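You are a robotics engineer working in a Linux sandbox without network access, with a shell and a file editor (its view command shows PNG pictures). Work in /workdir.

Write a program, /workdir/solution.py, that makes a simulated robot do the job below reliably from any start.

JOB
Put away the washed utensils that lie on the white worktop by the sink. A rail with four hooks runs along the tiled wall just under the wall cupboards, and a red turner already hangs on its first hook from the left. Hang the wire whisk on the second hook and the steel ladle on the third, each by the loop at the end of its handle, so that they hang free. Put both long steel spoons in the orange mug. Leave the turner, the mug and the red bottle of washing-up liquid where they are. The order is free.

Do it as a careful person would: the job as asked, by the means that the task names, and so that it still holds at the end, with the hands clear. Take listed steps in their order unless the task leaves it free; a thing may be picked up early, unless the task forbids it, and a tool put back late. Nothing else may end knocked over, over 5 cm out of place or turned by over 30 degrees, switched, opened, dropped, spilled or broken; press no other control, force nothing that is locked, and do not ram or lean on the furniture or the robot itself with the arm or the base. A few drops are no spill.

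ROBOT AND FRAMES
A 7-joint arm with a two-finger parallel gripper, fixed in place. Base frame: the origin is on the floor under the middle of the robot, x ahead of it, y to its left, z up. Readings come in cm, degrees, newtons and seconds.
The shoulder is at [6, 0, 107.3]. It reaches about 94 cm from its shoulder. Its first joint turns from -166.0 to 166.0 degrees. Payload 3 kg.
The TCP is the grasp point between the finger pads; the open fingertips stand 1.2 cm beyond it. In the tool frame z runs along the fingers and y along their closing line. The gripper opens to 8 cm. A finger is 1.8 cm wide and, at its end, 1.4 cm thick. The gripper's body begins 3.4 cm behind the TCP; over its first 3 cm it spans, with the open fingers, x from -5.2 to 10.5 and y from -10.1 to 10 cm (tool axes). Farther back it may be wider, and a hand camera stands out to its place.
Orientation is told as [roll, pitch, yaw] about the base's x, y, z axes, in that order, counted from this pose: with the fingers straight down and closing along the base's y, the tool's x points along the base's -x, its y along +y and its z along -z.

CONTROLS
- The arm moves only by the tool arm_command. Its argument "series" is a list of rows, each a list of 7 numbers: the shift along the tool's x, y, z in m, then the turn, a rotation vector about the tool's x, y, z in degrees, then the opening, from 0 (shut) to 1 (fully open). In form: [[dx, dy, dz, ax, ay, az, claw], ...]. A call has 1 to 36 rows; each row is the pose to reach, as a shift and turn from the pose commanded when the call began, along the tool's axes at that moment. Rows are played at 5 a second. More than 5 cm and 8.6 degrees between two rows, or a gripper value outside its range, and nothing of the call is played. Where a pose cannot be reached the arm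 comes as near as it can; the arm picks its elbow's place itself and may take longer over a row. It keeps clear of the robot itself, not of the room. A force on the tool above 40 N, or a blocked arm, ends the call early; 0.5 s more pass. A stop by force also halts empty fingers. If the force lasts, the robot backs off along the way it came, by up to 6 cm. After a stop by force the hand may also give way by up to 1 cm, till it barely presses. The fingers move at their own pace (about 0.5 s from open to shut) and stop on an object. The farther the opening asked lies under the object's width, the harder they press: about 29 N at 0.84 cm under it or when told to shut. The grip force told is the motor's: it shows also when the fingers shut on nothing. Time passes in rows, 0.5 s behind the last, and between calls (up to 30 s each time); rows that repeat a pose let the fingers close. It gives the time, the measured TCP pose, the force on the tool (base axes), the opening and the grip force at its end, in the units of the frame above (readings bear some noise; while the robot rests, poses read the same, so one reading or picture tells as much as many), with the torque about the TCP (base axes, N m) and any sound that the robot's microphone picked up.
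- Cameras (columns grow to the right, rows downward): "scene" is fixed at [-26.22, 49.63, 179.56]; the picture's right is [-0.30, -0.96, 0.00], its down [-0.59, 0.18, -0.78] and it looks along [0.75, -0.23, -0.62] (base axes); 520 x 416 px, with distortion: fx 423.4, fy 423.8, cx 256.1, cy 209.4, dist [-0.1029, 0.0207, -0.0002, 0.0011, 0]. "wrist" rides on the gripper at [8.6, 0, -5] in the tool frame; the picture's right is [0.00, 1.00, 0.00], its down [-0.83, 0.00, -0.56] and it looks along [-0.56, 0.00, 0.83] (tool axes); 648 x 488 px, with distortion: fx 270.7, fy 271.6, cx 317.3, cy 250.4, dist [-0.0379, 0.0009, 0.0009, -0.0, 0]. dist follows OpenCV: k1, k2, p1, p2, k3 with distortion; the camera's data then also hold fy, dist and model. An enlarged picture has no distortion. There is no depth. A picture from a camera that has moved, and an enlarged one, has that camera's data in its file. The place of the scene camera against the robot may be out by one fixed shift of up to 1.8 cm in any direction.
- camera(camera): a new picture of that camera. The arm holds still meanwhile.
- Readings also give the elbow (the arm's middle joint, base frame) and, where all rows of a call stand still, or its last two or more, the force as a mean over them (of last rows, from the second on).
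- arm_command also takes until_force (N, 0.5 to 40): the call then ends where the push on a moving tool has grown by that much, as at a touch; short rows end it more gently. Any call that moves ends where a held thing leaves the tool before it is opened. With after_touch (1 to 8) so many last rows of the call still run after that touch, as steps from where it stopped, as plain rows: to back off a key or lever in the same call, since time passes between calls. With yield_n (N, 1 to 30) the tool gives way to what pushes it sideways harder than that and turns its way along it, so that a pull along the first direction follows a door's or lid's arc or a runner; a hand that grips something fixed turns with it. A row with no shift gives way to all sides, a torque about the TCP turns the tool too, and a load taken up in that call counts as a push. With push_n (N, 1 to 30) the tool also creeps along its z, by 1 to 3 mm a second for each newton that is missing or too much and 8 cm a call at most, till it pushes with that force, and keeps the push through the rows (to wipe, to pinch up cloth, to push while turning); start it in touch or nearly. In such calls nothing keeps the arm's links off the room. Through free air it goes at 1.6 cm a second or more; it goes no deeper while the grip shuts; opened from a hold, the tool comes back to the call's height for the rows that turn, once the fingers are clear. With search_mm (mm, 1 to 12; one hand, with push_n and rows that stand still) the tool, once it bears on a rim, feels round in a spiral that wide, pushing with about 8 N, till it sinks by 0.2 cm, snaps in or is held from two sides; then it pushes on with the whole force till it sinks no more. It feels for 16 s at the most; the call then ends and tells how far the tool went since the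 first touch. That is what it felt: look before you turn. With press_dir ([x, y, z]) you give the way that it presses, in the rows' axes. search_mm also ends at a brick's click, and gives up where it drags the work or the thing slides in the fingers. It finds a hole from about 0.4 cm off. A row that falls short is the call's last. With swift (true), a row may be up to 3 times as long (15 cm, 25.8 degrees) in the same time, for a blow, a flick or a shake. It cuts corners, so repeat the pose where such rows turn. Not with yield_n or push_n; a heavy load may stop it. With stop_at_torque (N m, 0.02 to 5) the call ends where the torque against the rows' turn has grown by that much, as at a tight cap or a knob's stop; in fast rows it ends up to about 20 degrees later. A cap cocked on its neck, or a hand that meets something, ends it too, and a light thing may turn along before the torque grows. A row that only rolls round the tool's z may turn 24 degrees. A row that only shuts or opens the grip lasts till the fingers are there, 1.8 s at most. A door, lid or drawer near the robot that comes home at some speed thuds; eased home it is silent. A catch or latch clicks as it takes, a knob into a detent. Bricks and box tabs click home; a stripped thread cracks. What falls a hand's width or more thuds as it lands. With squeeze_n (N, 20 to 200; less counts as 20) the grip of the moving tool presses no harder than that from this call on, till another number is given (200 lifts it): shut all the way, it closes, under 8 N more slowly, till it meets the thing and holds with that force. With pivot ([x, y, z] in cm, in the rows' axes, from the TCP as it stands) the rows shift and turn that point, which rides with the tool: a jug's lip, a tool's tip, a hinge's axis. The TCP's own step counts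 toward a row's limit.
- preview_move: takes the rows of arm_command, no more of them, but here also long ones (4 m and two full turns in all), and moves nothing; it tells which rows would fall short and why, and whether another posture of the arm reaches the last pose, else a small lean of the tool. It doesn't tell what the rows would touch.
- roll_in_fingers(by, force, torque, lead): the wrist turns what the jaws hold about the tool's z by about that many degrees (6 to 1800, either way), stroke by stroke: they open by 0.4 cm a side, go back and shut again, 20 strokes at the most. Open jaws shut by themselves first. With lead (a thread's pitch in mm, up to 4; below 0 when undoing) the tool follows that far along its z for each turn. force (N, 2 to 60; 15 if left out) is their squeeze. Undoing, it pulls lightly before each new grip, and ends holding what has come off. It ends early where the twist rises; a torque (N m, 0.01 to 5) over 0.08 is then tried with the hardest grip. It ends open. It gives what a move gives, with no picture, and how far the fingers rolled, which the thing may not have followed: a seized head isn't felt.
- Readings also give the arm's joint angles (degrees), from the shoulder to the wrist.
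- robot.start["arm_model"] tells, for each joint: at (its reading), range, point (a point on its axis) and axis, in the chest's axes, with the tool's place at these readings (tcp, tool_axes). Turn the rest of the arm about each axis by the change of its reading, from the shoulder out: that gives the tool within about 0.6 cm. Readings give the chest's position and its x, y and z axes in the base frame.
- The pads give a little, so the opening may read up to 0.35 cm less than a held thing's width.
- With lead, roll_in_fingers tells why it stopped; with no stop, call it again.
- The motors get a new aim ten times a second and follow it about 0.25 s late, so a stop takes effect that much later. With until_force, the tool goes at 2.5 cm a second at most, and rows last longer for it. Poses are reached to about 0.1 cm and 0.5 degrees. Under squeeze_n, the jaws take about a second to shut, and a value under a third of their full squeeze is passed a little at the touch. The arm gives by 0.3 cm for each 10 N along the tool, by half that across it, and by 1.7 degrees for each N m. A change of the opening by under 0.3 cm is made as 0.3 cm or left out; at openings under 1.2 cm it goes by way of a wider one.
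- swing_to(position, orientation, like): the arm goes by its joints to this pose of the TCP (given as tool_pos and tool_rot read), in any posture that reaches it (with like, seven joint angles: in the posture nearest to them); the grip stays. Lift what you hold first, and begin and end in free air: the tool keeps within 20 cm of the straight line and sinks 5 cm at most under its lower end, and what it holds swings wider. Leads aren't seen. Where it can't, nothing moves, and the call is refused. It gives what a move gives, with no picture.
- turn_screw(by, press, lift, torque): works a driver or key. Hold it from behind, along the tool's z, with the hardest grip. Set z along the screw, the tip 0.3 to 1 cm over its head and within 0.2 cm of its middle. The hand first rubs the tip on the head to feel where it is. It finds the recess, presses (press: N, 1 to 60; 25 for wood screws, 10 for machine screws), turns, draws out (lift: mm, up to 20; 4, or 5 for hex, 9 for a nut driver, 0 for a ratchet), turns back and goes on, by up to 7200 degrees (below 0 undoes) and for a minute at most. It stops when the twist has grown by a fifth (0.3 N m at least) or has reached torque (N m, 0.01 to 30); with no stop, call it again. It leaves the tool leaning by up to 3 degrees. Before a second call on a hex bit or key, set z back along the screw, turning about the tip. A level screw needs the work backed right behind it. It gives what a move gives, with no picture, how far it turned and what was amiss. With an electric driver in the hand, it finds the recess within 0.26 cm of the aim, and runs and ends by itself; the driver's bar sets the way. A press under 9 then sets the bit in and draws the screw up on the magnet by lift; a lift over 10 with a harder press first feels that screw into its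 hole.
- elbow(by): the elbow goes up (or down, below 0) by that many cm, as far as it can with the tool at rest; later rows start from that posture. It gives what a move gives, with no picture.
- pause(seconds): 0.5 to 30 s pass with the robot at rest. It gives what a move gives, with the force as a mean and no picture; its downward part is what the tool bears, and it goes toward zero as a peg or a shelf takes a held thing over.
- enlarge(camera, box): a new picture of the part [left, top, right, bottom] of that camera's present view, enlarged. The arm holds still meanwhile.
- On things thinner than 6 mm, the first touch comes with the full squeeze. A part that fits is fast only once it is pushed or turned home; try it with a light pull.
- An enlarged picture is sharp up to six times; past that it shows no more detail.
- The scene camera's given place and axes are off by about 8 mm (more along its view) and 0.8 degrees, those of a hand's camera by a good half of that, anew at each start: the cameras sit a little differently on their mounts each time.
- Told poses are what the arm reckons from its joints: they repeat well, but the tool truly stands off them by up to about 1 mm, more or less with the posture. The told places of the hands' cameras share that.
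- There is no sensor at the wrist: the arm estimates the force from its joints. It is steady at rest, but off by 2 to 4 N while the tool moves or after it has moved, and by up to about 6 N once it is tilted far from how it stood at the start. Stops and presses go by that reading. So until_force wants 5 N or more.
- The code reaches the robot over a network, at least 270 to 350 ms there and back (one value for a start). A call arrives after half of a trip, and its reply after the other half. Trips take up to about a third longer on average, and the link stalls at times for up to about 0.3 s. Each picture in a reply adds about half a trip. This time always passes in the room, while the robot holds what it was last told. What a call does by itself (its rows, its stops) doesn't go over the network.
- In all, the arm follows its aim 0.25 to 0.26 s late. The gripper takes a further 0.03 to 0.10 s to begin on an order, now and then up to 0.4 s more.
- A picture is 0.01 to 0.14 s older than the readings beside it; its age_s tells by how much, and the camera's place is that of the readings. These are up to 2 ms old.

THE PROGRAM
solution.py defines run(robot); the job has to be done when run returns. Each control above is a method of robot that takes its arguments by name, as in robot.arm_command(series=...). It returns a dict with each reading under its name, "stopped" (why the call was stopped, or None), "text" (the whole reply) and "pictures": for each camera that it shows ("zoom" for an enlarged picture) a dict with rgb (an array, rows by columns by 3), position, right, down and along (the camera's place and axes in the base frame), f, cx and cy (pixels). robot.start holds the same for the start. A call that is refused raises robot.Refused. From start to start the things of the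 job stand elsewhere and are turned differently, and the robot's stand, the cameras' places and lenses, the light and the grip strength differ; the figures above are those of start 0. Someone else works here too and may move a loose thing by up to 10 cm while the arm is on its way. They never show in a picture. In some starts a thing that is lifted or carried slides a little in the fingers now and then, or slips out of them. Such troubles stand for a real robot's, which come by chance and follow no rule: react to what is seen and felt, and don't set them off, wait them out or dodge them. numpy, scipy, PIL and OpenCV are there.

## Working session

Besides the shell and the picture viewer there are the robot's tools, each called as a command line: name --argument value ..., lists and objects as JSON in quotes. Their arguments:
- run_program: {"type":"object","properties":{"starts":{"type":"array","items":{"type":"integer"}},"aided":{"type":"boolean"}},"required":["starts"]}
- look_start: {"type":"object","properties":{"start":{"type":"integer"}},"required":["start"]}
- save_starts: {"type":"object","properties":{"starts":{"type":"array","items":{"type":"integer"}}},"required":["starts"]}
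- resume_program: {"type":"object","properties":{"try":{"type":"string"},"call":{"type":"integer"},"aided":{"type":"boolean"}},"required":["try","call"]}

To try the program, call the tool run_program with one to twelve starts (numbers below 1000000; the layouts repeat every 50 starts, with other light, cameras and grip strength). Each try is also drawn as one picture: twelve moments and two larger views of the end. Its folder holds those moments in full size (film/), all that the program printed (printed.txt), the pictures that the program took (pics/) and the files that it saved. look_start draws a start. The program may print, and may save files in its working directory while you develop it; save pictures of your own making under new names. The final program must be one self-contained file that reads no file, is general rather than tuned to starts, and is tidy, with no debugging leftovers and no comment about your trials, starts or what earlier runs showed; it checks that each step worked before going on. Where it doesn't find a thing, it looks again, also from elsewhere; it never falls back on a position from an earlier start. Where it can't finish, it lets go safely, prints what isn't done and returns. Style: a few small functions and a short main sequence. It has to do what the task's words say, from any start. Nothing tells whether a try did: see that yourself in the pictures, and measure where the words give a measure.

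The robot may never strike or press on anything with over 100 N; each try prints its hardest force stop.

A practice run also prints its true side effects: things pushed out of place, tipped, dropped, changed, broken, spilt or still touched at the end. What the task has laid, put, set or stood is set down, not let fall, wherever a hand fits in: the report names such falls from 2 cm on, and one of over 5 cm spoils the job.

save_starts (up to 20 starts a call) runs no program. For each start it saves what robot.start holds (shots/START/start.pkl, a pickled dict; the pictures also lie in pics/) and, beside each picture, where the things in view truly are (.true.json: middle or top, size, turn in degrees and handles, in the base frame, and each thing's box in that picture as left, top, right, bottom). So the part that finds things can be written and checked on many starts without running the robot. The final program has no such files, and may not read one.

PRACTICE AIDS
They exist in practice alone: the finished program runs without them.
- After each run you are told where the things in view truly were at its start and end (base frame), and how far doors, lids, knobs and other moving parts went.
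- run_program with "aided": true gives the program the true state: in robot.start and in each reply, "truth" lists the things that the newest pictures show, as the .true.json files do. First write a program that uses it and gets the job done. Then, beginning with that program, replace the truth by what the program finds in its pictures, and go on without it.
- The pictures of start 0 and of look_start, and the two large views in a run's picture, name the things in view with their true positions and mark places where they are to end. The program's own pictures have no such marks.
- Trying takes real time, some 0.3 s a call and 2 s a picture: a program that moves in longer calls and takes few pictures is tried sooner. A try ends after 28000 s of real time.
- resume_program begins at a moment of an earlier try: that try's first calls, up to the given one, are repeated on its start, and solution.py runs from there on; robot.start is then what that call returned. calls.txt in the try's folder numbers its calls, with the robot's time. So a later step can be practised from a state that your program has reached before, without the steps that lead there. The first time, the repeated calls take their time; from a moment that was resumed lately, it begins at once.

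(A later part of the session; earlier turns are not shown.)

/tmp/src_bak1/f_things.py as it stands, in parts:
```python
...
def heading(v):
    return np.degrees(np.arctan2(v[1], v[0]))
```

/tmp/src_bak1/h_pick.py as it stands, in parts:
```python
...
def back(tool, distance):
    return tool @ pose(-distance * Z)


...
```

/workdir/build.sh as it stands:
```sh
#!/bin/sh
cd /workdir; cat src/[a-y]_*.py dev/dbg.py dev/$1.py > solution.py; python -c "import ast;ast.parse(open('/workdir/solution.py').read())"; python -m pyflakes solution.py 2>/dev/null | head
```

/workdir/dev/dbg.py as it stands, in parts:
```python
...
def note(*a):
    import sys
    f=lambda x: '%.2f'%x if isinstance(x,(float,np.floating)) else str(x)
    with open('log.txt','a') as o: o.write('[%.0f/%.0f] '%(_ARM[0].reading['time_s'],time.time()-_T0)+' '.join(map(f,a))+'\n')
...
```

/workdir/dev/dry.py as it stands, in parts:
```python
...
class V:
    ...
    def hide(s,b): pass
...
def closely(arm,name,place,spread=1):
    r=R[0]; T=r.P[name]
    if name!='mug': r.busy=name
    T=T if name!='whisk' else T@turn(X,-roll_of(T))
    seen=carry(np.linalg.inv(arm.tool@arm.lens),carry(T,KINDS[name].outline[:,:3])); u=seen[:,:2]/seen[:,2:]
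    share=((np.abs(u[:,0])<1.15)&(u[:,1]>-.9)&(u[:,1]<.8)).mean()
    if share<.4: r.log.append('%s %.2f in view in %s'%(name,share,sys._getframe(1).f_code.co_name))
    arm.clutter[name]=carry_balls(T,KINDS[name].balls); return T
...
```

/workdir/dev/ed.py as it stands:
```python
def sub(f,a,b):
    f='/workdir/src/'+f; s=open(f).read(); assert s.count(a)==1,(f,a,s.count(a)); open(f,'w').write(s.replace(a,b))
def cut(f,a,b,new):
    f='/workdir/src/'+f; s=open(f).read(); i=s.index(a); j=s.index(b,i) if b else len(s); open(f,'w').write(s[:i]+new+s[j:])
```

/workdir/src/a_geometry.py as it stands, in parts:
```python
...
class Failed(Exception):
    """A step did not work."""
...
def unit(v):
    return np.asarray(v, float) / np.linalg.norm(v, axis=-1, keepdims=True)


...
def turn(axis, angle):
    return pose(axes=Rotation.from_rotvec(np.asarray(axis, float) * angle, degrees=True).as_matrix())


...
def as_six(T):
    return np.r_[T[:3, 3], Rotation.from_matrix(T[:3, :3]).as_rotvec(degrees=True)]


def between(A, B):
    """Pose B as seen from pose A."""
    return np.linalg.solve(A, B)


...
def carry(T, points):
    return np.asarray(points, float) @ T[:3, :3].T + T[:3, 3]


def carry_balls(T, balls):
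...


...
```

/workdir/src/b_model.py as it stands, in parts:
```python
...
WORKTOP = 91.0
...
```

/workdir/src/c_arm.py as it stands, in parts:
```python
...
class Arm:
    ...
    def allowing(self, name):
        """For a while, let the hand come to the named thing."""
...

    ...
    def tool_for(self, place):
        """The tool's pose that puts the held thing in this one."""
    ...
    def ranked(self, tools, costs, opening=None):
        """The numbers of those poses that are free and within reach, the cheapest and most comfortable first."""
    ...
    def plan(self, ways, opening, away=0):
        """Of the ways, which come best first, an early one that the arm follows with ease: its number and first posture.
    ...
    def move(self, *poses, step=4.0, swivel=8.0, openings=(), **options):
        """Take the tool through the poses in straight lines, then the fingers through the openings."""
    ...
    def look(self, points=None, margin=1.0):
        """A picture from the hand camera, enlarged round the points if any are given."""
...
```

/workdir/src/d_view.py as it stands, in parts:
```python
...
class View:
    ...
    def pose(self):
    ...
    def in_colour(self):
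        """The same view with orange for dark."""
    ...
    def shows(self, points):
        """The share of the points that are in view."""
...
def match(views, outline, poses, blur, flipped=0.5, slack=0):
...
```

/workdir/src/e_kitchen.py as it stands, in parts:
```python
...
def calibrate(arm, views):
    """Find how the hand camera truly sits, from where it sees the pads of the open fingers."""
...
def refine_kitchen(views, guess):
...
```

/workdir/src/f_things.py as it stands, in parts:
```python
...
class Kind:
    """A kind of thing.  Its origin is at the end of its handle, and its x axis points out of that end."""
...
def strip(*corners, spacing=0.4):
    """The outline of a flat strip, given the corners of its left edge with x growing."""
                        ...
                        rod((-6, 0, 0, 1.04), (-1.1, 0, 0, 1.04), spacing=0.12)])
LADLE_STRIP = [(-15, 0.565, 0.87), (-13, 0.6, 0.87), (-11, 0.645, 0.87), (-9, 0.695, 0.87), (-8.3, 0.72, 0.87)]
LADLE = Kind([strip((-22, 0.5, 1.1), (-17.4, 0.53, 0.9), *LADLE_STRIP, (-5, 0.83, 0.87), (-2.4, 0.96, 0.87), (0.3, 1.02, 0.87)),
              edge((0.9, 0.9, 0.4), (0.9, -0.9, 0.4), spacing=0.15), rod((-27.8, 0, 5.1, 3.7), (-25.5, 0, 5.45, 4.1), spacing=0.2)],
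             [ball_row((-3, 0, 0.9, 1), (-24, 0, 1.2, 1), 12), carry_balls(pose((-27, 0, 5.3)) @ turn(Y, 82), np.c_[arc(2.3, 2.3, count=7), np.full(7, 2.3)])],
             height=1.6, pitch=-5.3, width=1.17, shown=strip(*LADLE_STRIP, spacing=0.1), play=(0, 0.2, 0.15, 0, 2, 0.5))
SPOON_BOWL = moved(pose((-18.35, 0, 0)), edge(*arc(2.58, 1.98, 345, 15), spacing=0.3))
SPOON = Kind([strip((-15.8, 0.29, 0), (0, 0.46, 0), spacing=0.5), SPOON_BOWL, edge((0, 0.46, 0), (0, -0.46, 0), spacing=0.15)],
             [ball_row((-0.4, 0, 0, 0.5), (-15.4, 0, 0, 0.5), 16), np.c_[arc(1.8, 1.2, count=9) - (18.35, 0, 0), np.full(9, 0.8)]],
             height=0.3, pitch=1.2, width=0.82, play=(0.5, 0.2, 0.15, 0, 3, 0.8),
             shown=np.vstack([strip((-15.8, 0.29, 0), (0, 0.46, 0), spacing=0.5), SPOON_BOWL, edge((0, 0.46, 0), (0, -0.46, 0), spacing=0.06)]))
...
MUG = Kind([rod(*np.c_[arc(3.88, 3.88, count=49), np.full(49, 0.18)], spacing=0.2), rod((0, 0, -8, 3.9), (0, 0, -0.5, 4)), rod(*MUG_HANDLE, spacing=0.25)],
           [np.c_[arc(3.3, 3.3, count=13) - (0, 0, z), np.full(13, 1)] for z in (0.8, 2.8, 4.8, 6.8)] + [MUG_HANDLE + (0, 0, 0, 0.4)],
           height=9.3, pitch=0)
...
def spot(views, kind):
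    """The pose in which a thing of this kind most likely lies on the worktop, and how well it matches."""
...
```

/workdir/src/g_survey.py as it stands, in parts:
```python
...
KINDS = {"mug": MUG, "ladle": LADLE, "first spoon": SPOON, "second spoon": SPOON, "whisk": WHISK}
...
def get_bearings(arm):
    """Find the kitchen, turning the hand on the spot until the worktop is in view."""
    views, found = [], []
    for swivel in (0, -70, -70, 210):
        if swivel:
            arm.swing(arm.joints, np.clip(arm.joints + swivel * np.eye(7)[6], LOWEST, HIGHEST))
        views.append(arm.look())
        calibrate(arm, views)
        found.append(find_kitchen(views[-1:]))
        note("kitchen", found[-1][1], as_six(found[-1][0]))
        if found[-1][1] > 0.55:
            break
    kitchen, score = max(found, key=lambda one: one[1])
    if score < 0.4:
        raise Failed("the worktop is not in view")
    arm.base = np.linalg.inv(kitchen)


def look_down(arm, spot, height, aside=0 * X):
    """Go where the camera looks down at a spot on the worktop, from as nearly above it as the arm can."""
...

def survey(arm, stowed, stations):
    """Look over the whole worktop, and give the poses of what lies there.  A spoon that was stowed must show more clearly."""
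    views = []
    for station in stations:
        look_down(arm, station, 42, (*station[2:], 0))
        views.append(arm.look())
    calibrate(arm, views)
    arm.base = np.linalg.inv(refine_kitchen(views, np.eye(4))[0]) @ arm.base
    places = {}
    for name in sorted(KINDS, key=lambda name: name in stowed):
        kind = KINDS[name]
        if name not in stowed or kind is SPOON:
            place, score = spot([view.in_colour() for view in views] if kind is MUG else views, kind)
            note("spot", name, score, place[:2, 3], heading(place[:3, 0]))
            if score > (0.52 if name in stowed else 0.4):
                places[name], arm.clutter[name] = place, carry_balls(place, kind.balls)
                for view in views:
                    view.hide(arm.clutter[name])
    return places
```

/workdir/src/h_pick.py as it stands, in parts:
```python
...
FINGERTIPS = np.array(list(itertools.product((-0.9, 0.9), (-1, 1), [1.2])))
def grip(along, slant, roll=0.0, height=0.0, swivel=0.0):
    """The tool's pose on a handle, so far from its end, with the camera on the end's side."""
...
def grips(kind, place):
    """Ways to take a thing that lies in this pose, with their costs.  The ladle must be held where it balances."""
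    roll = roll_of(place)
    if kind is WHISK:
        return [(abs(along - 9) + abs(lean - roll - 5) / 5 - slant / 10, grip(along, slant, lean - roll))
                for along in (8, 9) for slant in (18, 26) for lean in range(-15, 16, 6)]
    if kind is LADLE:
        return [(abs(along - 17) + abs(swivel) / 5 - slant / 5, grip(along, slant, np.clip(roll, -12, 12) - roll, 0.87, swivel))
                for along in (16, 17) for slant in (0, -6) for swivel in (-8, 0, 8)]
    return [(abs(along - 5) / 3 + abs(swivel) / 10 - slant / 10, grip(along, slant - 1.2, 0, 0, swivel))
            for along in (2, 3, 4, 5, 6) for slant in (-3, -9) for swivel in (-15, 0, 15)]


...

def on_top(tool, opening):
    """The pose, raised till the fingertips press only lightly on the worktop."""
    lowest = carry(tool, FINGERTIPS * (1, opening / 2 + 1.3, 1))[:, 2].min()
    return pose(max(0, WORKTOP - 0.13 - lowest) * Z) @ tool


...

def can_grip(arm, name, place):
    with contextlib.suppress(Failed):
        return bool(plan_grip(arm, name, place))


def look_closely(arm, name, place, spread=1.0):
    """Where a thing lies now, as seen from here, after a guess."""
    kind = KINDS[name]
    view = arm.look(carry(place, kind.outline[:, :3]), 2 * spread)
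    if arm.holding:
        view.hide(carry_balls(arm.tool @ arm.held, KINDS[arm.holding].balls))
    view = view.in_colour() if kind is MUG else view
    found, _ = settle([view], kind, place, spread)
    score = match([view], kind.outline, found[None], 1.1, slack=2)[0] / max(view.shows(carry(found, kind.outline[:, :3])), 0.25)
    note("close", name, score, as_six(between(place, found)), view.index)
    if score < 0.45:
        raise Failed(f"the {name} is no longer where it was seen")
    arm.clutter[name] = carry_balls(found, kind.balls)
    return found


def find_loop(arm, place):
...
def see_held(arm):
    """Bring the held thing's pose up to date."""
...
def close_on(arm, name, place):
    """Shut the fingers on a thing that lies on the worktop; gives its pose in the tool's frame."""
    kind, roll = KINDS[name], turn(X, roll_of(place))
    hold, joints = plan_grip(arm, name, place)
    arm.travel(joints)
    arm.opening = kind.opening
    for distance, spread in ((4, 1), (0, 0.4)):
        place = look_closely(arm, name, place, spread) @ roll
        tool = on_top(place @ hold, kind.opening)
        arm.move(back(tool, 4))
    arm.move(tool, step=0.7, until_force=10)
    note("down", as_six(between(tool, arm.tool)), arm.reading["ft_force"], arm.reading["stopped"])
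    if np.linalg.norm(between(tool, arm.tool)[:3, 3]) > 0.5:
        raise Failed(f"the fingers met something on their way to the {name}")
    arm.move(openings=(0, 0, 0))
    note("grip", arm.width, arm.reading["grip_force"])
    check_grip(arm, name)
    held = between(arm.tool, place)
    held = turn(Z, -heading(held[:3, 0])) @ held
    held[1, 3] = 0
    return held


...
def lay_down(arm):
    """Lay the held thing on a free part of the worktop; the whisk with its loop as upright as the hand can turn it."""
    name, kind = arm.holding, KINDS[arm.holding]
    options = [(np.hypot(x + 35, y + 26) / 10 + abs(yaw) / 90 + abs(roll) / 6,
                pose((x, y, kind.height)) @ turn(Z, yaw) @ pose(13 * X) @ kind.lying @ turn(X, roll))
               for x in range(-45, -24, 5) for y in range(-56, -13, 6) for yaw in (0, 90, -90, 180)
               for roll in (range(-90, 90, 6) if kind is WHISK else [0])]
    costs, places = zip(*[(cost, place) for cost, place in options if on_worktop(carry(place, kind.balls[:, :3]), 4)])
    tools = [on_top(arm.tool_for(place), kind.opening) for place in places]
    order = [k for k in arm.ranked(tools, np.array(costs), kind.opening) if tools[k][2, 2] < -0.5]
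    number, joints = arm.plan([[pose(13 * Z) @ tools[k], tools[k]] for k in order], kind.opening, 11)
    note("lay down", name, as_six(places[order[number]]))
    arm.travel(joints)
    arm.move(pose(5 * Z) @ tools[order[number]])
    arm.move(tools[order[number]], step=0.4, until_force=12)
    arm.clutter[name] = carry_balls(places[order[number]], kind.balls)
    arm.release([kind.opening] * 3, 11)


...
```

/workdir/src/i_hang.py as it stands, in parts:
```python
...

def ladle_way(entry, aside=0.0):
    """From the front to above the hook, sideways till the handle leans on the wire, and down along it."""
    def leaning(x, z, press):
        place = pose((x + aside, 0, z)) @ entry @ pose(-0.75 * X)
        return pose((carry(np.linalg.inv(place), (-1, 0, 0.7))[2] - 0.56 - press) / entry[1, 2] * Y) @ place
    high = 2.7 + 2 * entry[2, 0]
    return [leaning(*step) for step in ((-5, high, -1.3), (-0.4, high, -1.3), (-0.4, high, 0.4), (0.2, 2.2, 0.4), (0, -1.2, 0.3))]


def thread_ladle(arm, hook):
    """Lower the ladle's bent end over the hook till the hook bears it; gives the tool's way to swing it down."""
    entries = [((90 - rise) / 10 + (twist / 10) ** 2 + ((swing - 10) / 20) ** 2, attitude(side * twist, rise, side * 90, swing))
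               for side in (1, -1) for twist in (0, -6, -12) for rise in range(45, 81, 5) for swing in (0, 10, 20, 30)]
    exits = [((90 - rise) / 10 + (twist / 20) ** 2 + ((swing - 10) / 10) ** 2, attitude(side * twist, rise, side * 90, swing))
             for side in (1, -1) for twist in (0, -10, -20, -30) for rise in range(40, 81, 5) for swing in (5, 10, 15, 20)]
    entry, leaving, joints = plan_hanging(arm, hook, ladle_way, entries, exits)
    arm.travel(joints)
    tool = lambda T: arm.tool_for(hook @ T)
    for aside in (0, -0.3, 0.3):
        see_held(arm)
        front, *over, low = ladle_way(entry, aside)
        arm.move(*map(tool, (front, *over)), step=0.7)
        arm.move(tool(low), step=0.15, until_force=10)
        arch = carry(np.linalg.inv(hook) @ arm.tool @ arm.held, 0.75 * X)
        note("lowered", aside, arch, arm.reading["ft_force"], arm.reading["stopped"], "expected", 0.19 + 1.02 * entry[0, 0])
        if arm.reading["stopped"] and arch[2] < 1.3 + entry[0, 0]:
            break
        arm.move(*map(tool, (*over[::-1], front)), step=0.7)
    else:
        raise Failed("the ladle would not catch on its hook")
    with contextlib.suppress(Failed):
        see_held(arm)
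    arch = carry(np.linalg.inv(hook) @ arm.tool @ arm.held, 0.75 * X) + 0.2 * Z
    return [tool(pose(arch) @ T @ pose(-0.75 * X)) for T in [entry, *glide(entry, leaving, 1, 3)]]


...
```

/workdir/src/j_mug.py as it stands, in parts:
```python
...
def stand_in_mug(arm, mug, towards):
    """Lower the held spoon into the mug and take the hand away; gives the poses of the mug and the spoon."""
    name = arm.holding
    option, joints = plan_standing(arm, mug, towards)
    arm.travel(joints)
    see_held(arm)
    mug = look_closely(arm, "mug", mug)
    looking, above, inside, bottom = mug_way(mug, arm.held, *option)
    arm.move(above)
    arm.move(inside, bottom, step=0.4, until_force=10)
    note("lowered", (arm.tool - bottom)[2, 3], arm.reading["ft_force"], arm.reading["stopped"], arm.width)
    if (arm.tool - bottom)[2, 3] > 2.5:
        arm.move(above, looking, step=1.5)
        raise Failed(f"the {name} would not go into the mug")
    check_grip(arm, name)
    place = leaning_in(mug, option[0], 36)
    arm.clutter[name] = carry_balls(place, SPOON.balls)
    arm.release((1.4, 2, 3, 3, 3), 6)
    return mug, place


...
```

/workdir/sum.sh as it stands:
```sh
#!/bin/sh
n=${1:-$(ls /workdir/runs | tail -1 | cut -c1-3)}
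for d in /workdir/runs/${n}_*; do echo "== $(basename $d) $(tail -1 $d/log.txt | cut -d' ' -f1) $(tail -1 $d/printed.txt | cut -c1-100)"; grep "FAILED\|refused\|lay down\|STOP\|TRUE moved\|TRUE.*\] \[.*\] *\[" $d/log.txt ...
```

```bash
cd /workdir/dev && python - <<'EOF'
from ed import *
# survey in two passes
cut('g_survey.py','def survey(',None,'''def survey(arm, stowed, stations):
    """Look over the whole worktop, and give the poses of what lies there."""
    views = []
    for station in stations:
        look_down(arm, station, 42, (*station[2:], 0))
        views.append(arm.look())
    calibrate(arm, views)
    arm.base = np.linalg.inv(refine_kitchen(views, np.eye(4))[0]) @ arm.base
    places, due = {}, [name for name in KINDS if name not in stowed]
    for least, names in ((0.6, due), (0.55, [name for name in stowed if KINDS[name] is SPOON]), (0.4, due)):
        for name in [name for name in names if name not in places]:  # the clearest first, lest one be taken for another
            kind = KINDS[name]
            place, score = spot([view.in_colour() for view in views] if kind is MUG else views, kind)
            note("spot", name, score, place[:2, 3], heading(place[:3, 0]))
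            if score > least:
                places[name], arm.clutter[name] = place, carry_balls(place, kind.balls)
                for view in views:
                    view.hide(arm.clutter[name])
    return places
''')
# end alignment
sub('h_pick.py','''def look_closely(arm, name, place, spread=1.0):''','''def align_end(view, kind, place, guess):
    """The pose, slid along the handle to where its end shows, or to where that was guessed if it is out of view."""
    along, slides = unit(place[:3, 0] * (1, 1, 0)), np.linspace(-4, 4, 321)
    poses = np.array([pose(along * (slide + along @ (guess - place)[:3, 3])) @ place for slide in slides])
    end = kind.outline[kind.outline[:, 0] == kind.outline[:, 0].max()]
    return poses[np.argmax(match([view], end, poses, 1.1) - 0.1 * np.abs(slides))]


def look_closely(arm, name, place, spread=1.0):''')
sub('h_pick.py','''    note("close", name, score, as_six(between(place, found)), view.index)
    if score < 0.45:
        raise Failed(f"the {name} is no longer where it was seen")
''','''    note("close", name, score, as_six(between(place, found)), view.index)
    if score < 0.45:
        raise Failed(f"the {name} is no longer where it was seen")
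    if kind in (LADLE, SPOON):
        found = align_end(view, kind, found, place)
        note("end", between(place, found)[0, 3], view.shows(carry(found, [1.5 * X])))
''')
sub('h_pick.py','''        return [(abs(along - 17) + abs(swivel) / 5 - slant / 5, grip(along, slant, np.clip(roll, -12, 12) - roll, 0.87, swivel))
                for along in (16, 17) for slant in (0, -6) for swivel in (-8, 0, 8)]''','''        return [(cost + abs(swivel) / 5, grip(along, slant, np.clip(roll, -12, 12) - roll, 0.87, swivel))
                for cost, (along, slant) in enumerate(((18, -3), (17, 0), (18, -9))) for swivel in (-8, 0, 8)]''')
cut('h_pick.py','def on_top(','def can_grip','''def on_top(tool, kind):
    """The pose, raised till the fingertips just clear the worktop; for a flat spoon they press on it lightly."""
    lowest = carry(tool, FINGERTIPS * (1, kind.opening / 2 + 1.3, 1))[:, 2].min()
    return pose(max(0, WORKTOP + (-0.13 if kind is SPOON else 0.08) - lowest) * Z) @ tool


def overlooking(tool, place):
    """A pose above a grip from which the camera sees the handle up to its end."""
    return back(tool, 12) @ pose(max(0, between(tool, place)[0, 3] - 6) * X)


def plan_grip(arm, name, place):
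    """The handiest grip on a thing, as a pose on the thing, and the posture from which to come down to it."""
    kind = KINDS[name]
    costs, tools = zip(*[(cost, on_top(place @ hold, kind)) for cost, hold in grips(kind, place)])
    with arm.allowing(name):
        order = arm.ranked(tools, costs, kind.opening)
        ways = [[overlooking(tools[k], place), back(tools[k], 4), tools[k], pose(13 * Z) @ tools[k]] for k in order]
        number, joints = arm.plan(ways, kind.opening)
    return between(place, tools[order[number]]), joints


''')
sub('h_pick.py','''    for distance, spread in ((4, 1), (0, 0.4)):
        place = look_closely(arm, name, place, spread) @ roll
        tool = on_top(place @ hold, kind.opening)
        arm.move(back(tool, 4))
    arm.move(tool, step=0.7, until_force=10)
''','''    for spread in (1, 0.4):
        place = look_closely(arm, name, place, spread) @ roll
        tool = on_top(place @ hold, kind)
        arm.move(back(tool, 4))
    arm.move(*[back(tool, distance) for distance in (0.6, 0.4, 0.3, 0.2, 0.1, 0)], step=0.7, until_force=10)
''')
sub('h_pick.py','on_top(arm.tool_for(place), kind.opening)','on_top(arm.tool_for(place), kind)')
sub('f_things.py','''LADLE_STRIP = [(-15, 0.565, 0.87), (-13, 0.6, 0.87), (-11, 0.645, 0.87), (-9, 0.695, 0.87), (-8.3, 0.72, 0.87)]
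LADLE = Kind([strip((-22, 0.5, 1.1), (-17.4, 0.53, 0.9), *LADLE_STRIP, (-5, 0.83, 0.87),''','''LADLE_STRIP = [(-16, 0.55, 0.87), (-15, 0.565, 0.87), (-13, 0.6, 0.87), (-11, 0.645, 0.87), (-9.3, 0.688, 0.87)]
LADLE = Kind([strip((-22, 0.5, 1.1), (-17.4, 0.53, 0.9), *LADLE_STRIP, (-5, 0.83, 0.87),''')
sub('f_things.py','width=1.17, shown=strip(*LADLE_STRIP, spacing=0.1), play=(0, 0.2, 0.15, 0, 2, 0.5))','width=1.14, shown=strip(*LADLE_STRIP, spacing=0.1), play=(0, 0.2, 0.4, 0, 7, 0.7))')
sub('i_hang.py','def ladle_way(entry, aside=0.0):','def ladle_way(entry, aside=0.0, lean=0.5):')
sub('i_hang.py','((-5, high, -1.3), (-0.4, high, -1.3), (-0.4, high, 0.4), (0.2, 2.2, 0.4), (0, -1.2, 0.3))','((-5, high, -1.8), (-0.4, high, -1.8), (-0.4, high, lean), (0.2, 2.2, lean), (0, -2.2, lean))')
sub('i_hang.py','''    for aside in (0, -0.3, 0.3):
        see_held(arm)
        front, *over, low = ladle_way(entry, aside)''','''    for aside, lean in ((0, 0.5), (-0.3, 1.2), (0.3, 1.2)):
        see_held(arm)
        front, *over, low = ladle_way(entry, aside, lean)''')
sub('j_mug.py','''    arm.move(inside, bottom, step=0.4, until_force=10)
    note("lowered", (arm.tool - bottom)[2, 3], arm.reading["ft_force"], arm.reading["stopped"], arm.width)
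    if (arm.tool - bottom)[2, 3] > 2.5:
        arm.move(above, looking, step=1.5)
''','''    for aside in (0, 0.8, -0.8):
        shift = pose(aside * turn(Z, option[0])[:3, 1])
        arm.move(shift @ inside, shift @ bottom, step=0.4, until_force=10)
        note("lowered", aside, (arm.tool - bottom)[2, 3], arm.reading["ft_force"], arm.reading["stopped"], arm.width)
        if (arm.tool - bottom)[2, 3] < 2.5:
            break
        arm.move(pose(2 * Z) @ arm.aim, step=0.7)
    else:
        arm.move(above, looking, step=1.5)
''')
sub('g_survey.py','if found[-1][1] > 0.55:','if found[-1][1] > 0.5:')
EOF
grep -n "kitchen" ../runs/0[23]*/log.txt | awk '{print $1,$3}' | cut -c9- | tr '\n' ' '; sed -i "s/    if share<.4:/    if name=='ladle' and spread==1 and not (u[np.argmax(KINDS[name].outline[:,0]),1]>-.84): r.log.append('ladle end out of view %.2f'%u[np.argmax(KINDS[name].outline[:,0]),1])\n    if share<.4:/" dry.py; export OMP_NUM_THREADS=1 OPENBLAS_NUM_THREADS=1; (python dry.py 0 20 > /tmp/d1.txt 2>&1 &  python dry.py 20 40 > /tmp/d2.txt 2>&1; wait); cat /tmp/d1.txt /tmp/d2.txt | cut -c1-200
```

```text
031_start55/log.txt:1:[0/4] 0.66 031_start64/log.txt:1:[0/6] 0.64 031_start68/log.txt:1:[0/3] 0.52 031_start68/log.txt:2:[8/14] 0.53 031_start68/log.txt:3:[17/28] 0.41 031_start68/log.txt:4:[42/61] 0.44 031_start72/log.txt:1:[0/6] 0.73 031_start73/log.txt:1:[0/6] 0.70 031_start76/log.txt:1:[0/6] 0.76 0  26s 262 calls OK {} ['slide first spoon']
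1  29s 243 calls OK {} []
2  40s 285 calls OK {} ['slide first spoon']
3  23s 239 calls OK {} ['slide second spoon']
4  27s 248 calls OK {} []
5  31s 266 calls OK {} ['slide second spoon']
6  32s 257 calls OK {} []
7  24s 234 calls OK {} []
8  20s 245 calls OK {} ['slide second spoon']
9  25s 237 calls OK {} ['slide first spoon', 'slide second spoon']
10  30s 235 calls OK {'free_hand': np.float64(-0.0), 'swing_to': np.float64(-0.0)} ['slide first spoon']
11  23s 262 calls OK {} ['slide first spoon']
12  16s 227 calls OK {} []
13  23s 262 calls OK {} ['slide first spoon', 'slide second spoon']
14  32s 246 calls OK {} ['slide second spoon']
15  21s 257 calls OK {} ['slide first spoon']
16  19s 248 calls OK {'free_hand': np.float64(-2.5), 'swing_to': np.float64(-2.5)} []
17  21s 236 calls OK {} []
18  20s 281 calls OK {} ['slide first spoon']
19  25s 246 calls OK {} []
20  17s 230 calls OK {} ['slide second spoon']
21  23s 247 calls OK {} ['slide second spoon']
22  34s 221 calls OK {'close_on': np.float64(-0.0), 'pick': np.float64(-0.0)} []
23  28s 219 calls OK {} ['slide second spoon']
24  26s 249 calls OK {} ['slide second spoon']
25  24s 240 calls OK {} []
26  28s 247 calls OK {'free_hand': np.float64(-4.0), 'swing_to': np.float64(-2.7)} ['short in free_hand', 'FAILED the arm stopped: short of its aim']
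27  29s 257 calls OK {} ['slide first spoon', 'slide second spoon']
28  20s 255 calls OK {} []
29  20s 250 calls OK {} []
30  25s 255 calls OK {} ['slide second spoon']
31  27s 235 calls OK {} []
32  19s 242 calls OK {} []
33  23s 253 calls OK {} []
34  24s 229 calls OK {} []
35  16s 250 calls OK {} ['slide second spoon']
36  21s 264 calls OK {} ['slide first spoon', 'slide second spoon']
37  16s 219 calls OK {} []
38  36s 262 calls OK {'free_hand': np.float64(-0.8), 'swing_to': np.float64(-0.8)} []
39  17s 231 calls OK {} []
```

```bash
cd /workdir/dev && python - <<'EOF'
from ed import *
sub('g_survey.py','''((0.6, due), (0.55, [name for name in stowed if KINDS[name] is SPOON]), (0.4, due))''','''((0.6, due), (0.4, due), (0.55, [name for name in stowed if KINDS[name] is SPOON]))''')
EOF
cd /workdir; ./build.sh full
```

```text
(no output)
```

run_program --starts '[51,53,54,56,57,58,59,60]' --aided true

```text
start 51: the program ran to its end; ended at 556 s after 308 calls; force stops 0; side effects: none; picture: runs/032_start51/film.png
truly, at the start (base frame, cm): long spoon middle [34.2, 15.7, 91.2], turned -142.0 degrees; mug middle [50.8, 3.8, 95.6], turned -140.0 degrees; whisk middle [23.3, 47.4, 93.7], turned -135.0 degrees; second utensil rail hook top [40.0, 82.4, 142.5], turned -45.0 degrees; ladle middle [31.1, 39.6, 95.4], turned -135.0 degrees; third utensil rail hook top [47.0, 75.3, 142.5], turned -45.0 degrees; long spoon middle [42.6, 28.4, 91.2], turned -143.0 degrees
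truly, at the end (base frame, cm): long spoon middle [53.9, 4.0, 101.4], turned 62.0 degrees; mug middle [50.9, 3.8, 95.6], turned -140.0 degrees; whisk middle [38.7, 82.1, 128.3], turned -38.0 degrees; second utensil rail hook top [40.0, 82.4, 142.5], turned -45.0 degrees; ladle middle [48.7, 74.5, 127.5], turned 113.0 degrees; third utensil rail hook top [47.0, 75.3, 142.5], turned -45.0 degrees; long spoon middle [55.0, 3.3, 99.7], turned 63.0 degrees; food waste dryer stop key middle [63.9, 23.6, 98.0], slid to -0.0 (shut 0.0, open 0.2); food waste dryer start key middle [60.4, 27.1, 98.0], slid to -0.0 (shut 0.0, open 0.2); waste dryer lid middle [69.8, 33.1, 113.8], turned to -0.0 degrees (shut 0.0, open 95.0); food waste dryer middle [70.0, 33.2, 101.0], turned -45.0 degrees
truly, parts that move: waste dryer lid turns from 0 (shut) to 95 (open) degrees: -0 at the start, -0 to -0 on the way, -0 at the end; food waste dryer start key slides from 0 (shut) to 2 (open) mm: -0 at the start, -0 to -0 on the way, -0 at the end; purifier temperature dial turns from 0 (shut) to 120 (open) degrees: -0 at the start, -0 to -0 on the way, -0 at the end; food waste dryer stop key slides from 0 (shut) to 2 (open) mm: -0 at the start, -0 to -0 on the way, -0 at the end; purifier full cup key slides from 0 (shut) to 2 (open) mm: -0 at the start, -0 to -0 on the way, -0 at the end; hot water unlock key slides from 0 (shut) to 2 (open) mm: -0 at the start, -0 to -0 on the way, -0 at the end; tap spout turns from 0 (shut) to 60 (open) degrees: 0 at the start, 0 to 0 on the way, 0 at the end; tap lever turns from 0 (shut) to 40 (open) degrees: -0 at the start, -0 to -0 on the way, -0 at the end
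All is put away.

start 53: the program ran to its end; ended at 629 s after 229 calls; force stops 0; side effects: none; picture: runs/032_start53/film.png
truly, at the start (base frame, cm): long spoon middle [41.9, -35.5, 91.2], turned 143.0 degrees; mug middle [39.0, -65.3, 95.6], turned -101.0 degrees; whisk middle [55.0, 2.0, 93.7], turned 180.0 degrees; second utensil rail hook top [91.5, 15.0, 142.5], turned -90.0 degrees; ladle middle [55.0, -9.0, 95.4], turned 180.0 degrees; third utensil rail hook top [91.5, 5.0, 142.5], turned -90.0 degrees; long spoon middle [58.7, -28.3, 91.2], turned -1.0 degrees
truly, at the end (base frame, cm): long spoon middle [41.9, -35.5, 91.2], turned 143.0 degrees; mug middle [39.0, -65.3, 95.6], turned -101.0 degrees; whisk middle [55.0, 2.0, 93.7], turned 180.0 degrees; second utensil rail hook top [91.5, 15.0, 142.5], turned -90.0 degrees; ladle middle [55.0, -9.0, 95.4], turned 180.0 degrees; third utensil rail hook top [91.5, 5.0, 142.5], turned -90.0 degrees; long spoon middle [58.7, -28.3, 91.2], turned -1.0 degrees
truly, parts that move: tap spout turns from 0 (shut) to 60 (open) degrees: 0 at the start, 0 to 0 on the way, 0 at the end; dish soap dispenser pump slides from 0 (shut) to 13 (open) mm: -0 at the start, -0 to -0 on the way, -0 at the end
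Trouble: no free place to look from
Trouble: no free place to look from
Trouble: no free place to look from
Trouble: the arm can't get there
Trouble: the arm can't get there
Trouble: the arm can't get there
Trouble: no free place to look from
Trouble: no free place to look from
Trouble: no free place to look from
Trouble: the mug was not seen
Trouble: the arm can't get there
Not put away: whisk, ladle, first spoon, second spoon

start 54: the program ran to its end; ended at 1498 s after 757 calls; force stops 0; side effects: none; picture: runs/032_start54/film.png
truly, at the start (base frame, cm): long spoon middle [55.7, 14.8, 91.2], turned -134.0 degrees; mug middle [76.3, 4.7, 95.6], turned -150.0 degrees; whisk middle [37.5, 40.3, 93.7], turned -135.0 degrees; second utensil rail hook top [54.1, 75.3, 142.5], turned -45.0 degrees; ladle middle [45.3, 32.5, 95.4], turned -135.0 degrees; third utensil rail hook top [61.2, 68.2, 142.5], turned -45.0 degrees; long spoon middle [53.4, 20.2, 91.2], turned -135.0 degrees
truly, at the end (base frame, cm): long spoon middle [75.0, 5.3, 100.0], turned 124.0 degrees; mug middle [76.3, 4.8, 95.6], turned -150.0 degrees; whisk middle [52.9, 75.0, 128.3], turned -39.0 degrees; second utensil rail hook top [54.1, 75.3, 142.5], turned -45.0 degrees; ladle middle [43.9, 34.0, 93.7], turned -138.0 degrees; third utensil rail hook top [61.2, 68.2, 142.5], turned -45.0 degrees; long spoon middle [75.9, 3.2, 99.7], turned -44.0 degrees; purifier temperature dial middle [80.5, -3.6, 122.5], turned to -0.0 degrees (shut 0.0, open 120.0); waste dryer lid middle [84.0, 26.0, 113.8], turned to -0.0 degrees (shut 0.0, open 95.0); food waste dryer stop key middle [78.0, 16.5, 98.0], slid to -0.0 (shut 0.0, open 0.2); food waste dryer start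 key middle [74.5, 20.0, 98.0], slid to -0.0 (shut 0.0, open 0.2); hot water unlock key middle [86.7, -8.7, 119.0], slid to -0.0 (shut 0.0, open 0.2); purifier full cup key middle [86.7, -8.7, 122.0], slid to -0.0 (shut 0.0, open 0.2); purifier half cup key middle [86.7, -8.7, 125.0], slid to -0.0 (shut 0.0, open 0.2); food waste dryer middle [84.1, 26.2, 101.0], turned -45.0 degrees
truly, parts that move: waste dryer lid turns from 0 (shut) to 95 (open) degrees: -0 at the start, -0 to -0 on the way, -0 at the end; food waste dryer start key slides from 0 (shut) to 2 (open) mm: -0 at the start, -0 to -0 on the way, -0 at the end; purifier temperature dial turns from 0 (shut) to 120 (open) degrees: -0 at the start, -0 to -0 on the way, -0 at the end; food waste dryer stop key slides from 0 (shut) to 2 (open) mm: -0 at the start, -0 to -0 on the way, -0 at the end; purifier half cup key slides from 0 (shut) to 2 (open) mm: -0 at the start, -0 to -0 on the way, -0 at the end; purifier full cup key slides from 0 (shut) to 2 (open) mm: -0 at the start, -0 to -0 on the way, -0 at the end; hot water unlock key slides from 0 (shut) to 2 (open) mm: -0 at the start, -0 to -0 on the way, -0 at the end; tap spout turns from 0 (shut) to 60 (open) degrees: 0 at the start, 0 to 0 on the way, 0 at the end
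Trouble: the arm stopped: the held thing left the tool; the commanded pose is now the measured one
Trouble: the ladle is not between the fingers
Trouble: the ladle is not between the fingers
Trouble: the ladle is not between the fingers
Trouble: the ladle is not between the fingers
Trouble: the ladle is not between the fingers
Not put away: ladle

start 56: the program ran to its end; ended at 1370 s after 721 calls; force stops 0; side effects: none; picture: runs/032_start56/film.png
truly, at the start (base frame, cm): long spoon middle [44.3, 1.6, 91.2], turned 163.0 degrees; mug middle [60.8, -17.2, 95.6], turned 142.0 degrees; whisk middle [30.4, 33.2, 93.7], turned -135.0 degrees; ladle middle [38.2, 25.5, 95.4], turned -135.0 degrees; long spoon middle [55.8, 16.3, 91.2], turned -150.0 degrees
truly, at the end (base frame, cm): long spoon middle [64.7, -20.8, 100.1], turned 45.0 degrees; mug middle [60.8, -17.2, 95.6], turned 142.0 degrees; whisk middle [45.8, 68.0, 128.3], turned -38.0 degrees; ladle middle [37.8, 27.4, 93.7], turned -139.0 degrees; long spoon middle [64.1, -20.4, 100.3], turned 46.0 degrees; purifier temperature dial middle [73.5, -10.7, 122.5], turned to -0.0 degrees (shut 0.0, open 120.0); purifier full cup key middle [79.7, -15.8, 122.0], slid to -0.0 (shut 0.0, open 0.2); hot water unlock key middle [79.7, -15.8, 119.0], slid to -0.0 (shut 0.0, open 0.2); purifier half cup key middle [79.7, -15.8, 125.0], slid to -0.0 (shut 0.0, open 0.2); food waste dryer stop key middle [71.0, 9.4, 98.0], slid to -0.0 (shut 0.0, open 0.2); food waste dryer start key middle [67.4, 13.0, 98.0], slid to -0.0 (shut 0.0, open 0.2); waste dryer lid middle [76.9, 18.9, 113.8], turned to -0.0 degrees (shut 0.0, open 95.0); food waste dryer middle [77.1, 19.1, 101.0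], turned -45.0 degrees
truly, parts that move: waste dryer lid turns from 0 (shut) to 95 (open) degrees: -0 at the start, -0 to -0 on the way, -0 at the end; tap spout turns from 0 (shut) to 60 (open) degrees: 0 at the start, 0 to 0 on the way, 0 at the end; food waste dryer start key slides from 0 (shut) to 2 (open) mm: -0 at the start, -0 to -0 on the way, -0 at the end; purifier temperature dial turns from 0 (shut) to 120 (open) degrees: -0 at the start, -0 to -0 on the way, -0 at the end; food waste dryer stop key slides from 0 (shut) to 2 (open) mm: -0 at the start, -0 to -0 on the way, -0 at the end; purifier half cup key slides from 0 (shut) to 2 (open) mm: -0 at the start, -0 to -0 on the way, -0 at the end; purifier full cup key slides from 0 (shut) to 2 (open) mm: -0 at the start, -0 to -0 on the way, -0 at the end; hot water unlock key slides from 0 (shut) to 2 (open) mm: -0 at the start, -0 to -0 on the way, -0 at the end
Trouble: the whisk is no longer where it was seen
Trouble: the ladle is not between the fingers
Trouble: the ladle is no longer where it was seen
Trouble: the ladle is no longer where it was seen
Trouble: the ladle is no longer where it was seen
Not put away: ladle

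start 57: the program ran to its end; ended at 615 s after 327 calls; force stops 0; side effects: none; picture: runs/032_start57/film.png
truly, at the start (base frame, cm): long spoon middle [47.6, 14.7, 91.2], turned 107.0 degrees; mug middle [72.7, -6.7, 95.6], turned 109.0 degrees; whisk middle [43.8, 49.6, 93.7], turned 52.0 degrees; second utensil rail hook top [54.1, 75.3, 142.5], turned -45.0 degrees; ladle middle [45.3, 32.5, 95.4], turned -135.0 degrees; third utensil rail hook top [61.2, 68.2, 142.5], turned -45.0 degrees; long spoon middle [61.8, 24.1, 91.2], turned -138.0 degrees
truly, at the end (base frame, cm): long spoon middle [74.9, -11.2, 99.9], turned 60.0 degrees; mug middle [72.7, -6.7, 95.6], turned 109.0 degrees; whisk middle [52.8, 75.0, 128.3], turned -40.0 degrees; second utensil rail hook top [54.1, 75.3, 142.5], turned -45.0 degrees; ladle middle [62.9, 67.4, 127.5], turned 110.0 degrees; third utensil rail hook top [61.2, 68.2, 142.5], turned -45.0 degrees; long spoon middle [76.0, -10.7, 100.1], turned 61.0 degrees; purifier temperature dial middle [80.5, -3.6, 122.5], turned to -0.0 degrees (shut 0.0, open 120.0); food waste dryer stop key middle [78.0, 16.5, 98.0], slid to -0.0 (shut 0.0, open 0.2); food waste dryer start key middle [74.5, 20.1, 98.0], slid to -0.0 (shut 0.0, open 0.2); waste dryer lid middle [84.0, 26.0, 113.8], turned to -0.0 degrees (shut 0.0, open 95.0); food waste dryer middle [84.1, 26.2, 101.0], turned -45.0 degrees
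truly, parts that move: tap spout turns from 0 (shut) to 60 (open) degrees: 0 at the start, 0 to 0 on the way, 0 at the end; purifier temperature dial turns from 0 (shut) to 120 (open) degrees: -0 at the start, -0 to -0 on the way, -0 at the end; waste dryer lid turns from 0 (shut) to 95 (open) degrees: -0 at the start, -0 to -0 on the way, -0 at the end; food waste dryer start key slides from 0 (shut) to 2 (open) mm: -0 at the start, -0 to -0 on the way, -0 at the end; food waste dryer stop key slides from 0 (shut) to 2 (open) mm: -0 at the start, -0 to -0 on the way, -0 at the end; purifier half cup key slides from 0 (shut) to 2 (open) mm: -0 at the start, -0 to -0 on the way, -0 at the end; purifier full cup key slides from 0 (shut) to 2 (open) mm: -0 at the start, -0 to -0 on the way, -0 at the end; hot water unlock key slides from 0 (shut) to 2 (open) mm: -0 at the start, -0 to -0 on the way, -0 at the end
Trouble: the ladle is no longer where it was seen
All is put away.

start 58: the program ran to its end; ended at 767 s after 427 calls; force stops 0; side effects: none; picture: runs/032_start58/film.png
truly, at the start (base frame, cm): long spoon middle [45.0, -28.9, 91.2], turned 180.0 degrees; mug middle [45.3, -51.6, 95.6], turned 112.0 degrees; whisk middle [52.9, 2.0, 93.7], turned 178.0 degrees; ladle middle [50.0, -9.0, 95.4], turned 180.0 degrees; long spoon middle [59.6, -26.6, 91.2], turned 91.0 degrees
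truly, at the end (base frame, cm): long spoon middle [44.6, -56.5, 100.0], turned -24.0 degrees; mug middle [45.3, -51.6, 95.6], turned 112.0 degrees; whisk middle [85.4, 15.7, 128.3], turned -84.0 degrees; ladle middle [87.1, 3.2, 127.5], turned 66.0 degrees; long spoon middle [43.5, -55.3, 99.8], turned -27.0 degrees; purifier temperature dial middle [49.4, -59.5, 122.5], turned to -0.0 degrees (shut 0.0, open 120.0); purifier half cup key middle [50.1, -67.5, 125.0], slid to -0.0 (shut 0.0, open 0.2); food waste dryer stop key middle [61.8, -43.5, 98.0], slid to -0.0 (shut 0.0, open 0.2); food waste dryer start key middle [61.8, -38.5, 98.0], slid to -0.0 (shut 0.0, open 0.2); waste dryer lid middle [72.8, -41.0, 113.8], turned to -0.0 degrees (shut 0.0, open 95.0); food waste dryer middle [73.0, -41.0, 101.0], turned -90.0 degrees
truly, parts that move: tap spout turns from 0 (shut) to 60 (open) degrees: 0 at the start, 0 to 0 on the way, 0 at the end; food waste dryer start key slides from 0 (shut) to 2 (open) mm: -0 at the start, -0 to -0 on the way, -0 at the end; waste dryer lid turns from 0 (shut) to 95 (open) degrees: -0 at the start, -0 to -0 on the way, -0 at the end; purifier temperature dial turns from 0 (shut) to 120 (open) degrees: -0 at the start, -0 to -0 on the way, -0 at the end; food waste dryer stop key slides from 0 (shut) to 2 (open) mm: -0 at the start, -0 to -0 on the way, -0 at the end; purifier half cup key slides from 0 (shut) to 2 (open) mm: -0 at the start, -0 to -0 on the way, -0 at the end; purifier full cup key slides from 0 (shut) to 2 (open) mm: -0 at the start, -0 to -0 on the way, -0 at the end; hot water unlock key slides from 0 (shut) to 2 (open) mm: -0 at the start, -0 to -0 on the way, -0 at the end
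Trouble: the fingers met something on their way to the ladle
Trouble: the arm stopped: stopped in row 6: the held thing left the tool; the commanded pose is now the measured one
All is put away.

start 59: the program ran to its end; ended at 1212 s after 591 calls; force stops 0; side effects: none; picture: runs/032_start59/film.png
truly, at the start (base frame, cm): long spoon middle [38.6, 4.6, 91.2], turned 50.0 degrees; mug middle [54.3, -7.5, 95.6], turned -168.0 degrees; whisk middle [30.6, 47.6, 93.7], turned 58.0 degrees; second utensil rail hook top [40.0, 75.3, 142.5], turned -45.0 degrees; ladle middle [30.1, 25.0, 95.4], turned -120.0 degrees; third utensil rail hook top [47.0, 68.2, 142.5], turned -45.0 degrees; long spoon middle [54.1, 20.3, 91.2], turned 41.0 degrees; fourth kitchen wall cupboard cupboard door middle [48.3, 29.8, 188.1], turned to 0.0 degrees (shut 0.0, open 94.0)
truly, at the end (base frame, cm): long spoon middle [57.5, -10.3, 100.1], turned 31.0 degrees; mug middle [54.3, -7.6, 95.6], turned -168.0 degrees; whisk middle [38.7, 75.0, 128.3], turned -40.0 degrees; second utensil rail hook top [40.0, 75.3, 142.5], turned -45.0 degrees; ladle middle [21.3, 53.3, 86.4], turned 22.0 degrees; third utensil rail hook top [47.0, 68.2, 142.5], turned -45.0 degrees; long spoon middle [56.3, -10.2, 99.9], turned 31.0 degrees; purifier temperature dial middle [66.4, -3.6, 122.5], turned to -0.0 degrees (shut 0.0, open 120.0); purifier full cup key middle [72.6, -8.7, 122.0], slid to -0.0 (shut 0.0, open 0.2); hot water unlock key middle [72.6, -8.7, 119.0], slid to -0.0 (shut 0.0, open 0.2); purifier half cup key middle [72.6, -8.7, 125.0], slid to -0.0 (shut 0.0, open 0.2); food waste dryer stop key middle [63.9, 16.5, 98.0], slid to -0.0 (shut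 0.0, open 0.2); food waste dryer start key middle [60.4, 20.0, 98.0], slid to -0.0 (shut 0.0, open 0.2); waste dryer lid middle [69.8, 26.0, 113.8], turned to -0.0 degrees (shut 0.0, open 95.0); food waste dryer middle [70.0, 26.2, 101.0], turned -45.0 degrees
truly, parts that move: fourth kitchen wall cupboard cupboard door turns from 0 (shut) to 94 (open) degrees: 0 at the start, 0 to 0 on the way, 0 at the end; waste dryer lid turns from 0 (shut) to 95 (open) degrees: -0 at the start, -0 to -0 on the way, -0 at the end; tap spout turns from 0 (shut) to 60 (open) degrees: 0 at the start, 0 to 0 on the way, 0 at the end; food waste dryer start key slides from 0 (shut) to 2 (open) mm: -0 at the start, -0 to -0 on the way, -0 at the end; food waste dryer stop key slides from 0 (shut) to 2 (open) mm: -0 at the start, -0 to -0 on the way, -0 at the end; purifier temperature dial turns from 0 (shut) to 120 (open) degrees: -0 at the start, -0 to -0 on the way, -0 at the end; purifier half cup key slides from 0 (shut) to 2 (open) mm: -0 at the start, -0 to -0 on the way, -0 at the end; purifier full cup key slides from 0 (shut) to 2 (open) mm: -0 at the start, -0 to -0 on the way, -0 at the end
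Trouble: the arm stopped: the held thing left the tool; the commanded pose is now the measured one
Trouble: the arm stopped: stopped in row 3: the held thing left the tool; the commanded pose is now the measured one
Not put away: ladle

start 60: the program ran to its end; ended at 741 s after 420 calls; force stops 0; side effects: none; picture: runs/032_start60/film.png
truly, at the start (base frame, cm): long spoon middle [20.5, 27.0, 91.2], turned 30.0 degrees; mug middle [36.1, 14.2, 95.6], turned -147.0 degrees; whisk middle [9.2, 54.4, 93.7], turned -135.0 degrees; ladle middle [17.0, 46.7, 95.4], turned -135.0 degrees; long spoon middle [39.0, 31.1, 91.2], turned -123.0 degrees; purifier temperature dial middle [52.3, 10.5, 122.5], turned to -0.0 degrees (shut 0.0, open 120.0); purifier half cup key middle [58.4, 5.4, 125.0], slid to -0.0 (shut 0.0, open 0.2); purifier full cup key middle [58.4, 5.4, 122.0], slid to -0.0 (shut 0.0, open 0.2); hot water unlock key middle [58.4, 5.4, 119.0], slid to -0.0 (shut 0.0, open 0.2)
truly, at the end (base frame, cm): long spoon middle [39.2, 13.7, 101.3], turned 46.0 degrees; mug middle [36.1, 14.2, 95.6], turned -147.0 degrees; whisk middle [24.6, 89.2, 128.3], turned -36.0 degrees; ladle middle [34.4, 81.6, 127.5], turned 114.0 degrees; long spoon middle [40.0, 12.9, 99.7], turned 45.0 degrees; purifier half cup key middle [58.4, 5.4, 125.0], slid to -0.0 (shut 0.0, open 0.2); waste dryer lid middle [55.7, 40.1, 113.8], turned to -0.0 degrees (shut 0.0, open 95.0); food waste dryer start key middle [46.2, 34.2, 98.0], slid to -0.0 (shut 0.0, open 0.2); food waste dryer stop key middle [49.7, 30.7, 98.0], slid to -0.0 (shut 0.0, open 0.2); food waste dryer middle [55.9, 40.3, 101.0], turned -45.0 degrees
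truly, parts that move: purifier temperature dial turns from 0 (shut) to 120 (open) degrees: -0 at the start, -0 to -0 on the way, -0 at the end; purifier half cup key slides from 0 (shut) to 2 (open) mm: -0 at the start, -0 to -0 on the way, -0 at the end; purifier full cup key slides from 0 (shut) to 2 (open) mm: -0 at the start, -0 to -0 on the way, -0 at the end; hot water unlock key slides from 0 (shut) to 2 (open) mm: -0 at the start, -0 to -0 on the way, -0 at the end; food waste dryer start key slides from 0 (shut) to 2 (open) mm: -0 at the start, -0 to -0 on the way, -0 at the end; food waste dryer stop key slides from 0 (shut) to 2 (open) mm: -0 at the start, -0 to -0 on the way, -0 at the end; waste dryer lid turns from 0 (shut) to 95 (open) degrees: -0 at the start, -0 to -0 on the way, -0 at the end; tap spout turns from 0 (shut) to 60 (open) degrees: 0 at the start, 0 to 0 on the way, 0 at the end
Trouble: the fingers met something on their way to the whisk
Trouble: the arm stopped: stopped in row 1: the held thing left the tool; the commanded pose is now the measured one
All is put away.
```

```bash
cd /workdir; ./sum.sh 032 | cut -c1-190; head -12 runs/032_start53/log.txt | cut -c1-200
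```

```text
== 032_start51 [555/1069] All is put away.
== 032_start53 [628/1547] Not put away: whisk, ladle, first spoon, second spoon
[39/152] FAILED no free place to look from
[95/292] FAILED no free place to look from
[144/406] FAILED no free place to look from
[203/545] FAILED the arm can't get there
[253/662] FAILED the arm can't get there
[304/790] FAILED the arm can't get there
[355/903] FAILED no free place to look from
[408/1042] FAILED no free place to look from
[460/1165] FAILED no free place to look from
[518/1300] FAILED the mug was not seen
[570/1419] FAILED the arm can't get there
== 032_start54 [1497/2600] Not put away: ladle
[266/577] STOP thread_ladle the held thing left the tool; the commanded pose is now the measured one [0.2, 0.2, -3.0] [ 33.    7.2   8.  107.8  48.7  67.2 -50.9]
[266/577] FAILED the arm stopped: the held thing left the tool; the commanded pose is now the measured one
[416/835] FAILED the ladle is not between the fingers
[417/839] lay down ladle [-22.  -20.   92.6   0.   -5.3   0. ]
[540/1059] FAILED the ladle is not between the fingers
[836/1592] FAILED the ladle is not between the fingers
[960/1781] FAILED the ladle is not between the fingers
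[1163/2070] FAILED the ladle is not between the fingers
[1164/2072] lay down ladle [-22.  -26.   92.6   0.   -5.3   0. ]
== 032_start56 [1369/2417] Not put away: ladle
[132/263] FAILED the whisk is no longer where it was seen
[399/776] FAILED the ladle is not between the fingers
[400/780] lay down ladle [-22.  -26.   92.6   0.   -5.3   0. ]
[519/991] FAILED the ladle is no longer where it was seen
[866/1644] FAILED the ladle is no longer where it was seen
[995/1839] FAILED the ladle is no longer where it was seen
== 032_start57 [614/1132] All is put away.
[226/446] FAILED the ladle is no longer where it was seen
== 032_start58 [766/1461] All is put away.
[240/498] FAILED the fingers met something on their way to the ladle
[561/1090] STOP pick stopped in row 6: the held thing left the tool; the commanded pose is now the measured one [1.1, 0.4, -1.6] [  64.4  -17.   -85.   121.5  -20.5   66.6 -190.7]
[561/1090] FAILED the arm stopped: stopped in row 6: the held thing left the tool; the commanded pose is now the measured one
== 032_start59 [1211/2248] Not put away: ladle
[271/570] STOP thread_ladle the held thing left the tool; the commanded pose is now the measured one [1.3, -2.1, 0.0] [ 51.3   3.4  -8.9 106.1  69.4  87.   21.8]
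[271/570] FAILED the arm stopped: the held thing left the tool; the commanded pose is now the measured one
[477/945] STOP pick stopped in row 3: the held thing left the tool; the commanded pose is now the measured one [0.6, 0.4, -2.9] [  54.5  -10.2  -41.3  148.6   -2.9   41.5 -114.2]
[477/945] FAILED the arm stopped: stopped in row 3: the held thing left the tool; the commanded pose is now the measured one
== 032_start60 [741/1464] All is put away.
[166/356] FAILED the fingers met something on their way to the whisk
[568/1135] STOP pick stopped in row 1: the held thing left the tool; the commanded pose is now the measured one [1.2, -0.4, -1.7] [ 46.8 -22.4  13.4 162.9  16.3  37.3 -73.1]
[568/1135] FAILED the arm stopped: stopped in row 1: the held thing left the tool; the commanded pose is now the measured one
[0/4] kitchen 0.44 [91.61 16.5   0.    0.    0.    0.31]
[8/21] kitchen 0.23 [91.23 15.46  0.    0.    0.   -0.49]
[16/40] kitchen 0.51 [91.1  66.45  0.    0.    0.    0.15]
[39/93] spot mug 0.12 [-51.34 -81.6 ] 87.37
[39/106] spot ladle 0.52 [-46.74 -56.81] -91.61
[39/116] spot first spoon 0.30 [-37.13 -11.61] -178.42
[39/124] spot second spoon 0.30 [-37.18 -11.63] -178.17
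[39/132] spot whisk 0.49 [-22.38 -64.45] 1.30
[39/136] spot mug 0.12 [-51.29 -81.63] 87.49
[39/140] spot ladle 0.51 [-46.75 -56.81] -91.70
[39/144] spot first spoon 0.32 [-37.05 -11.53] -178.91
[39/148] spot second spoon 0.30 [-24.94 -58.04] 0.17
```

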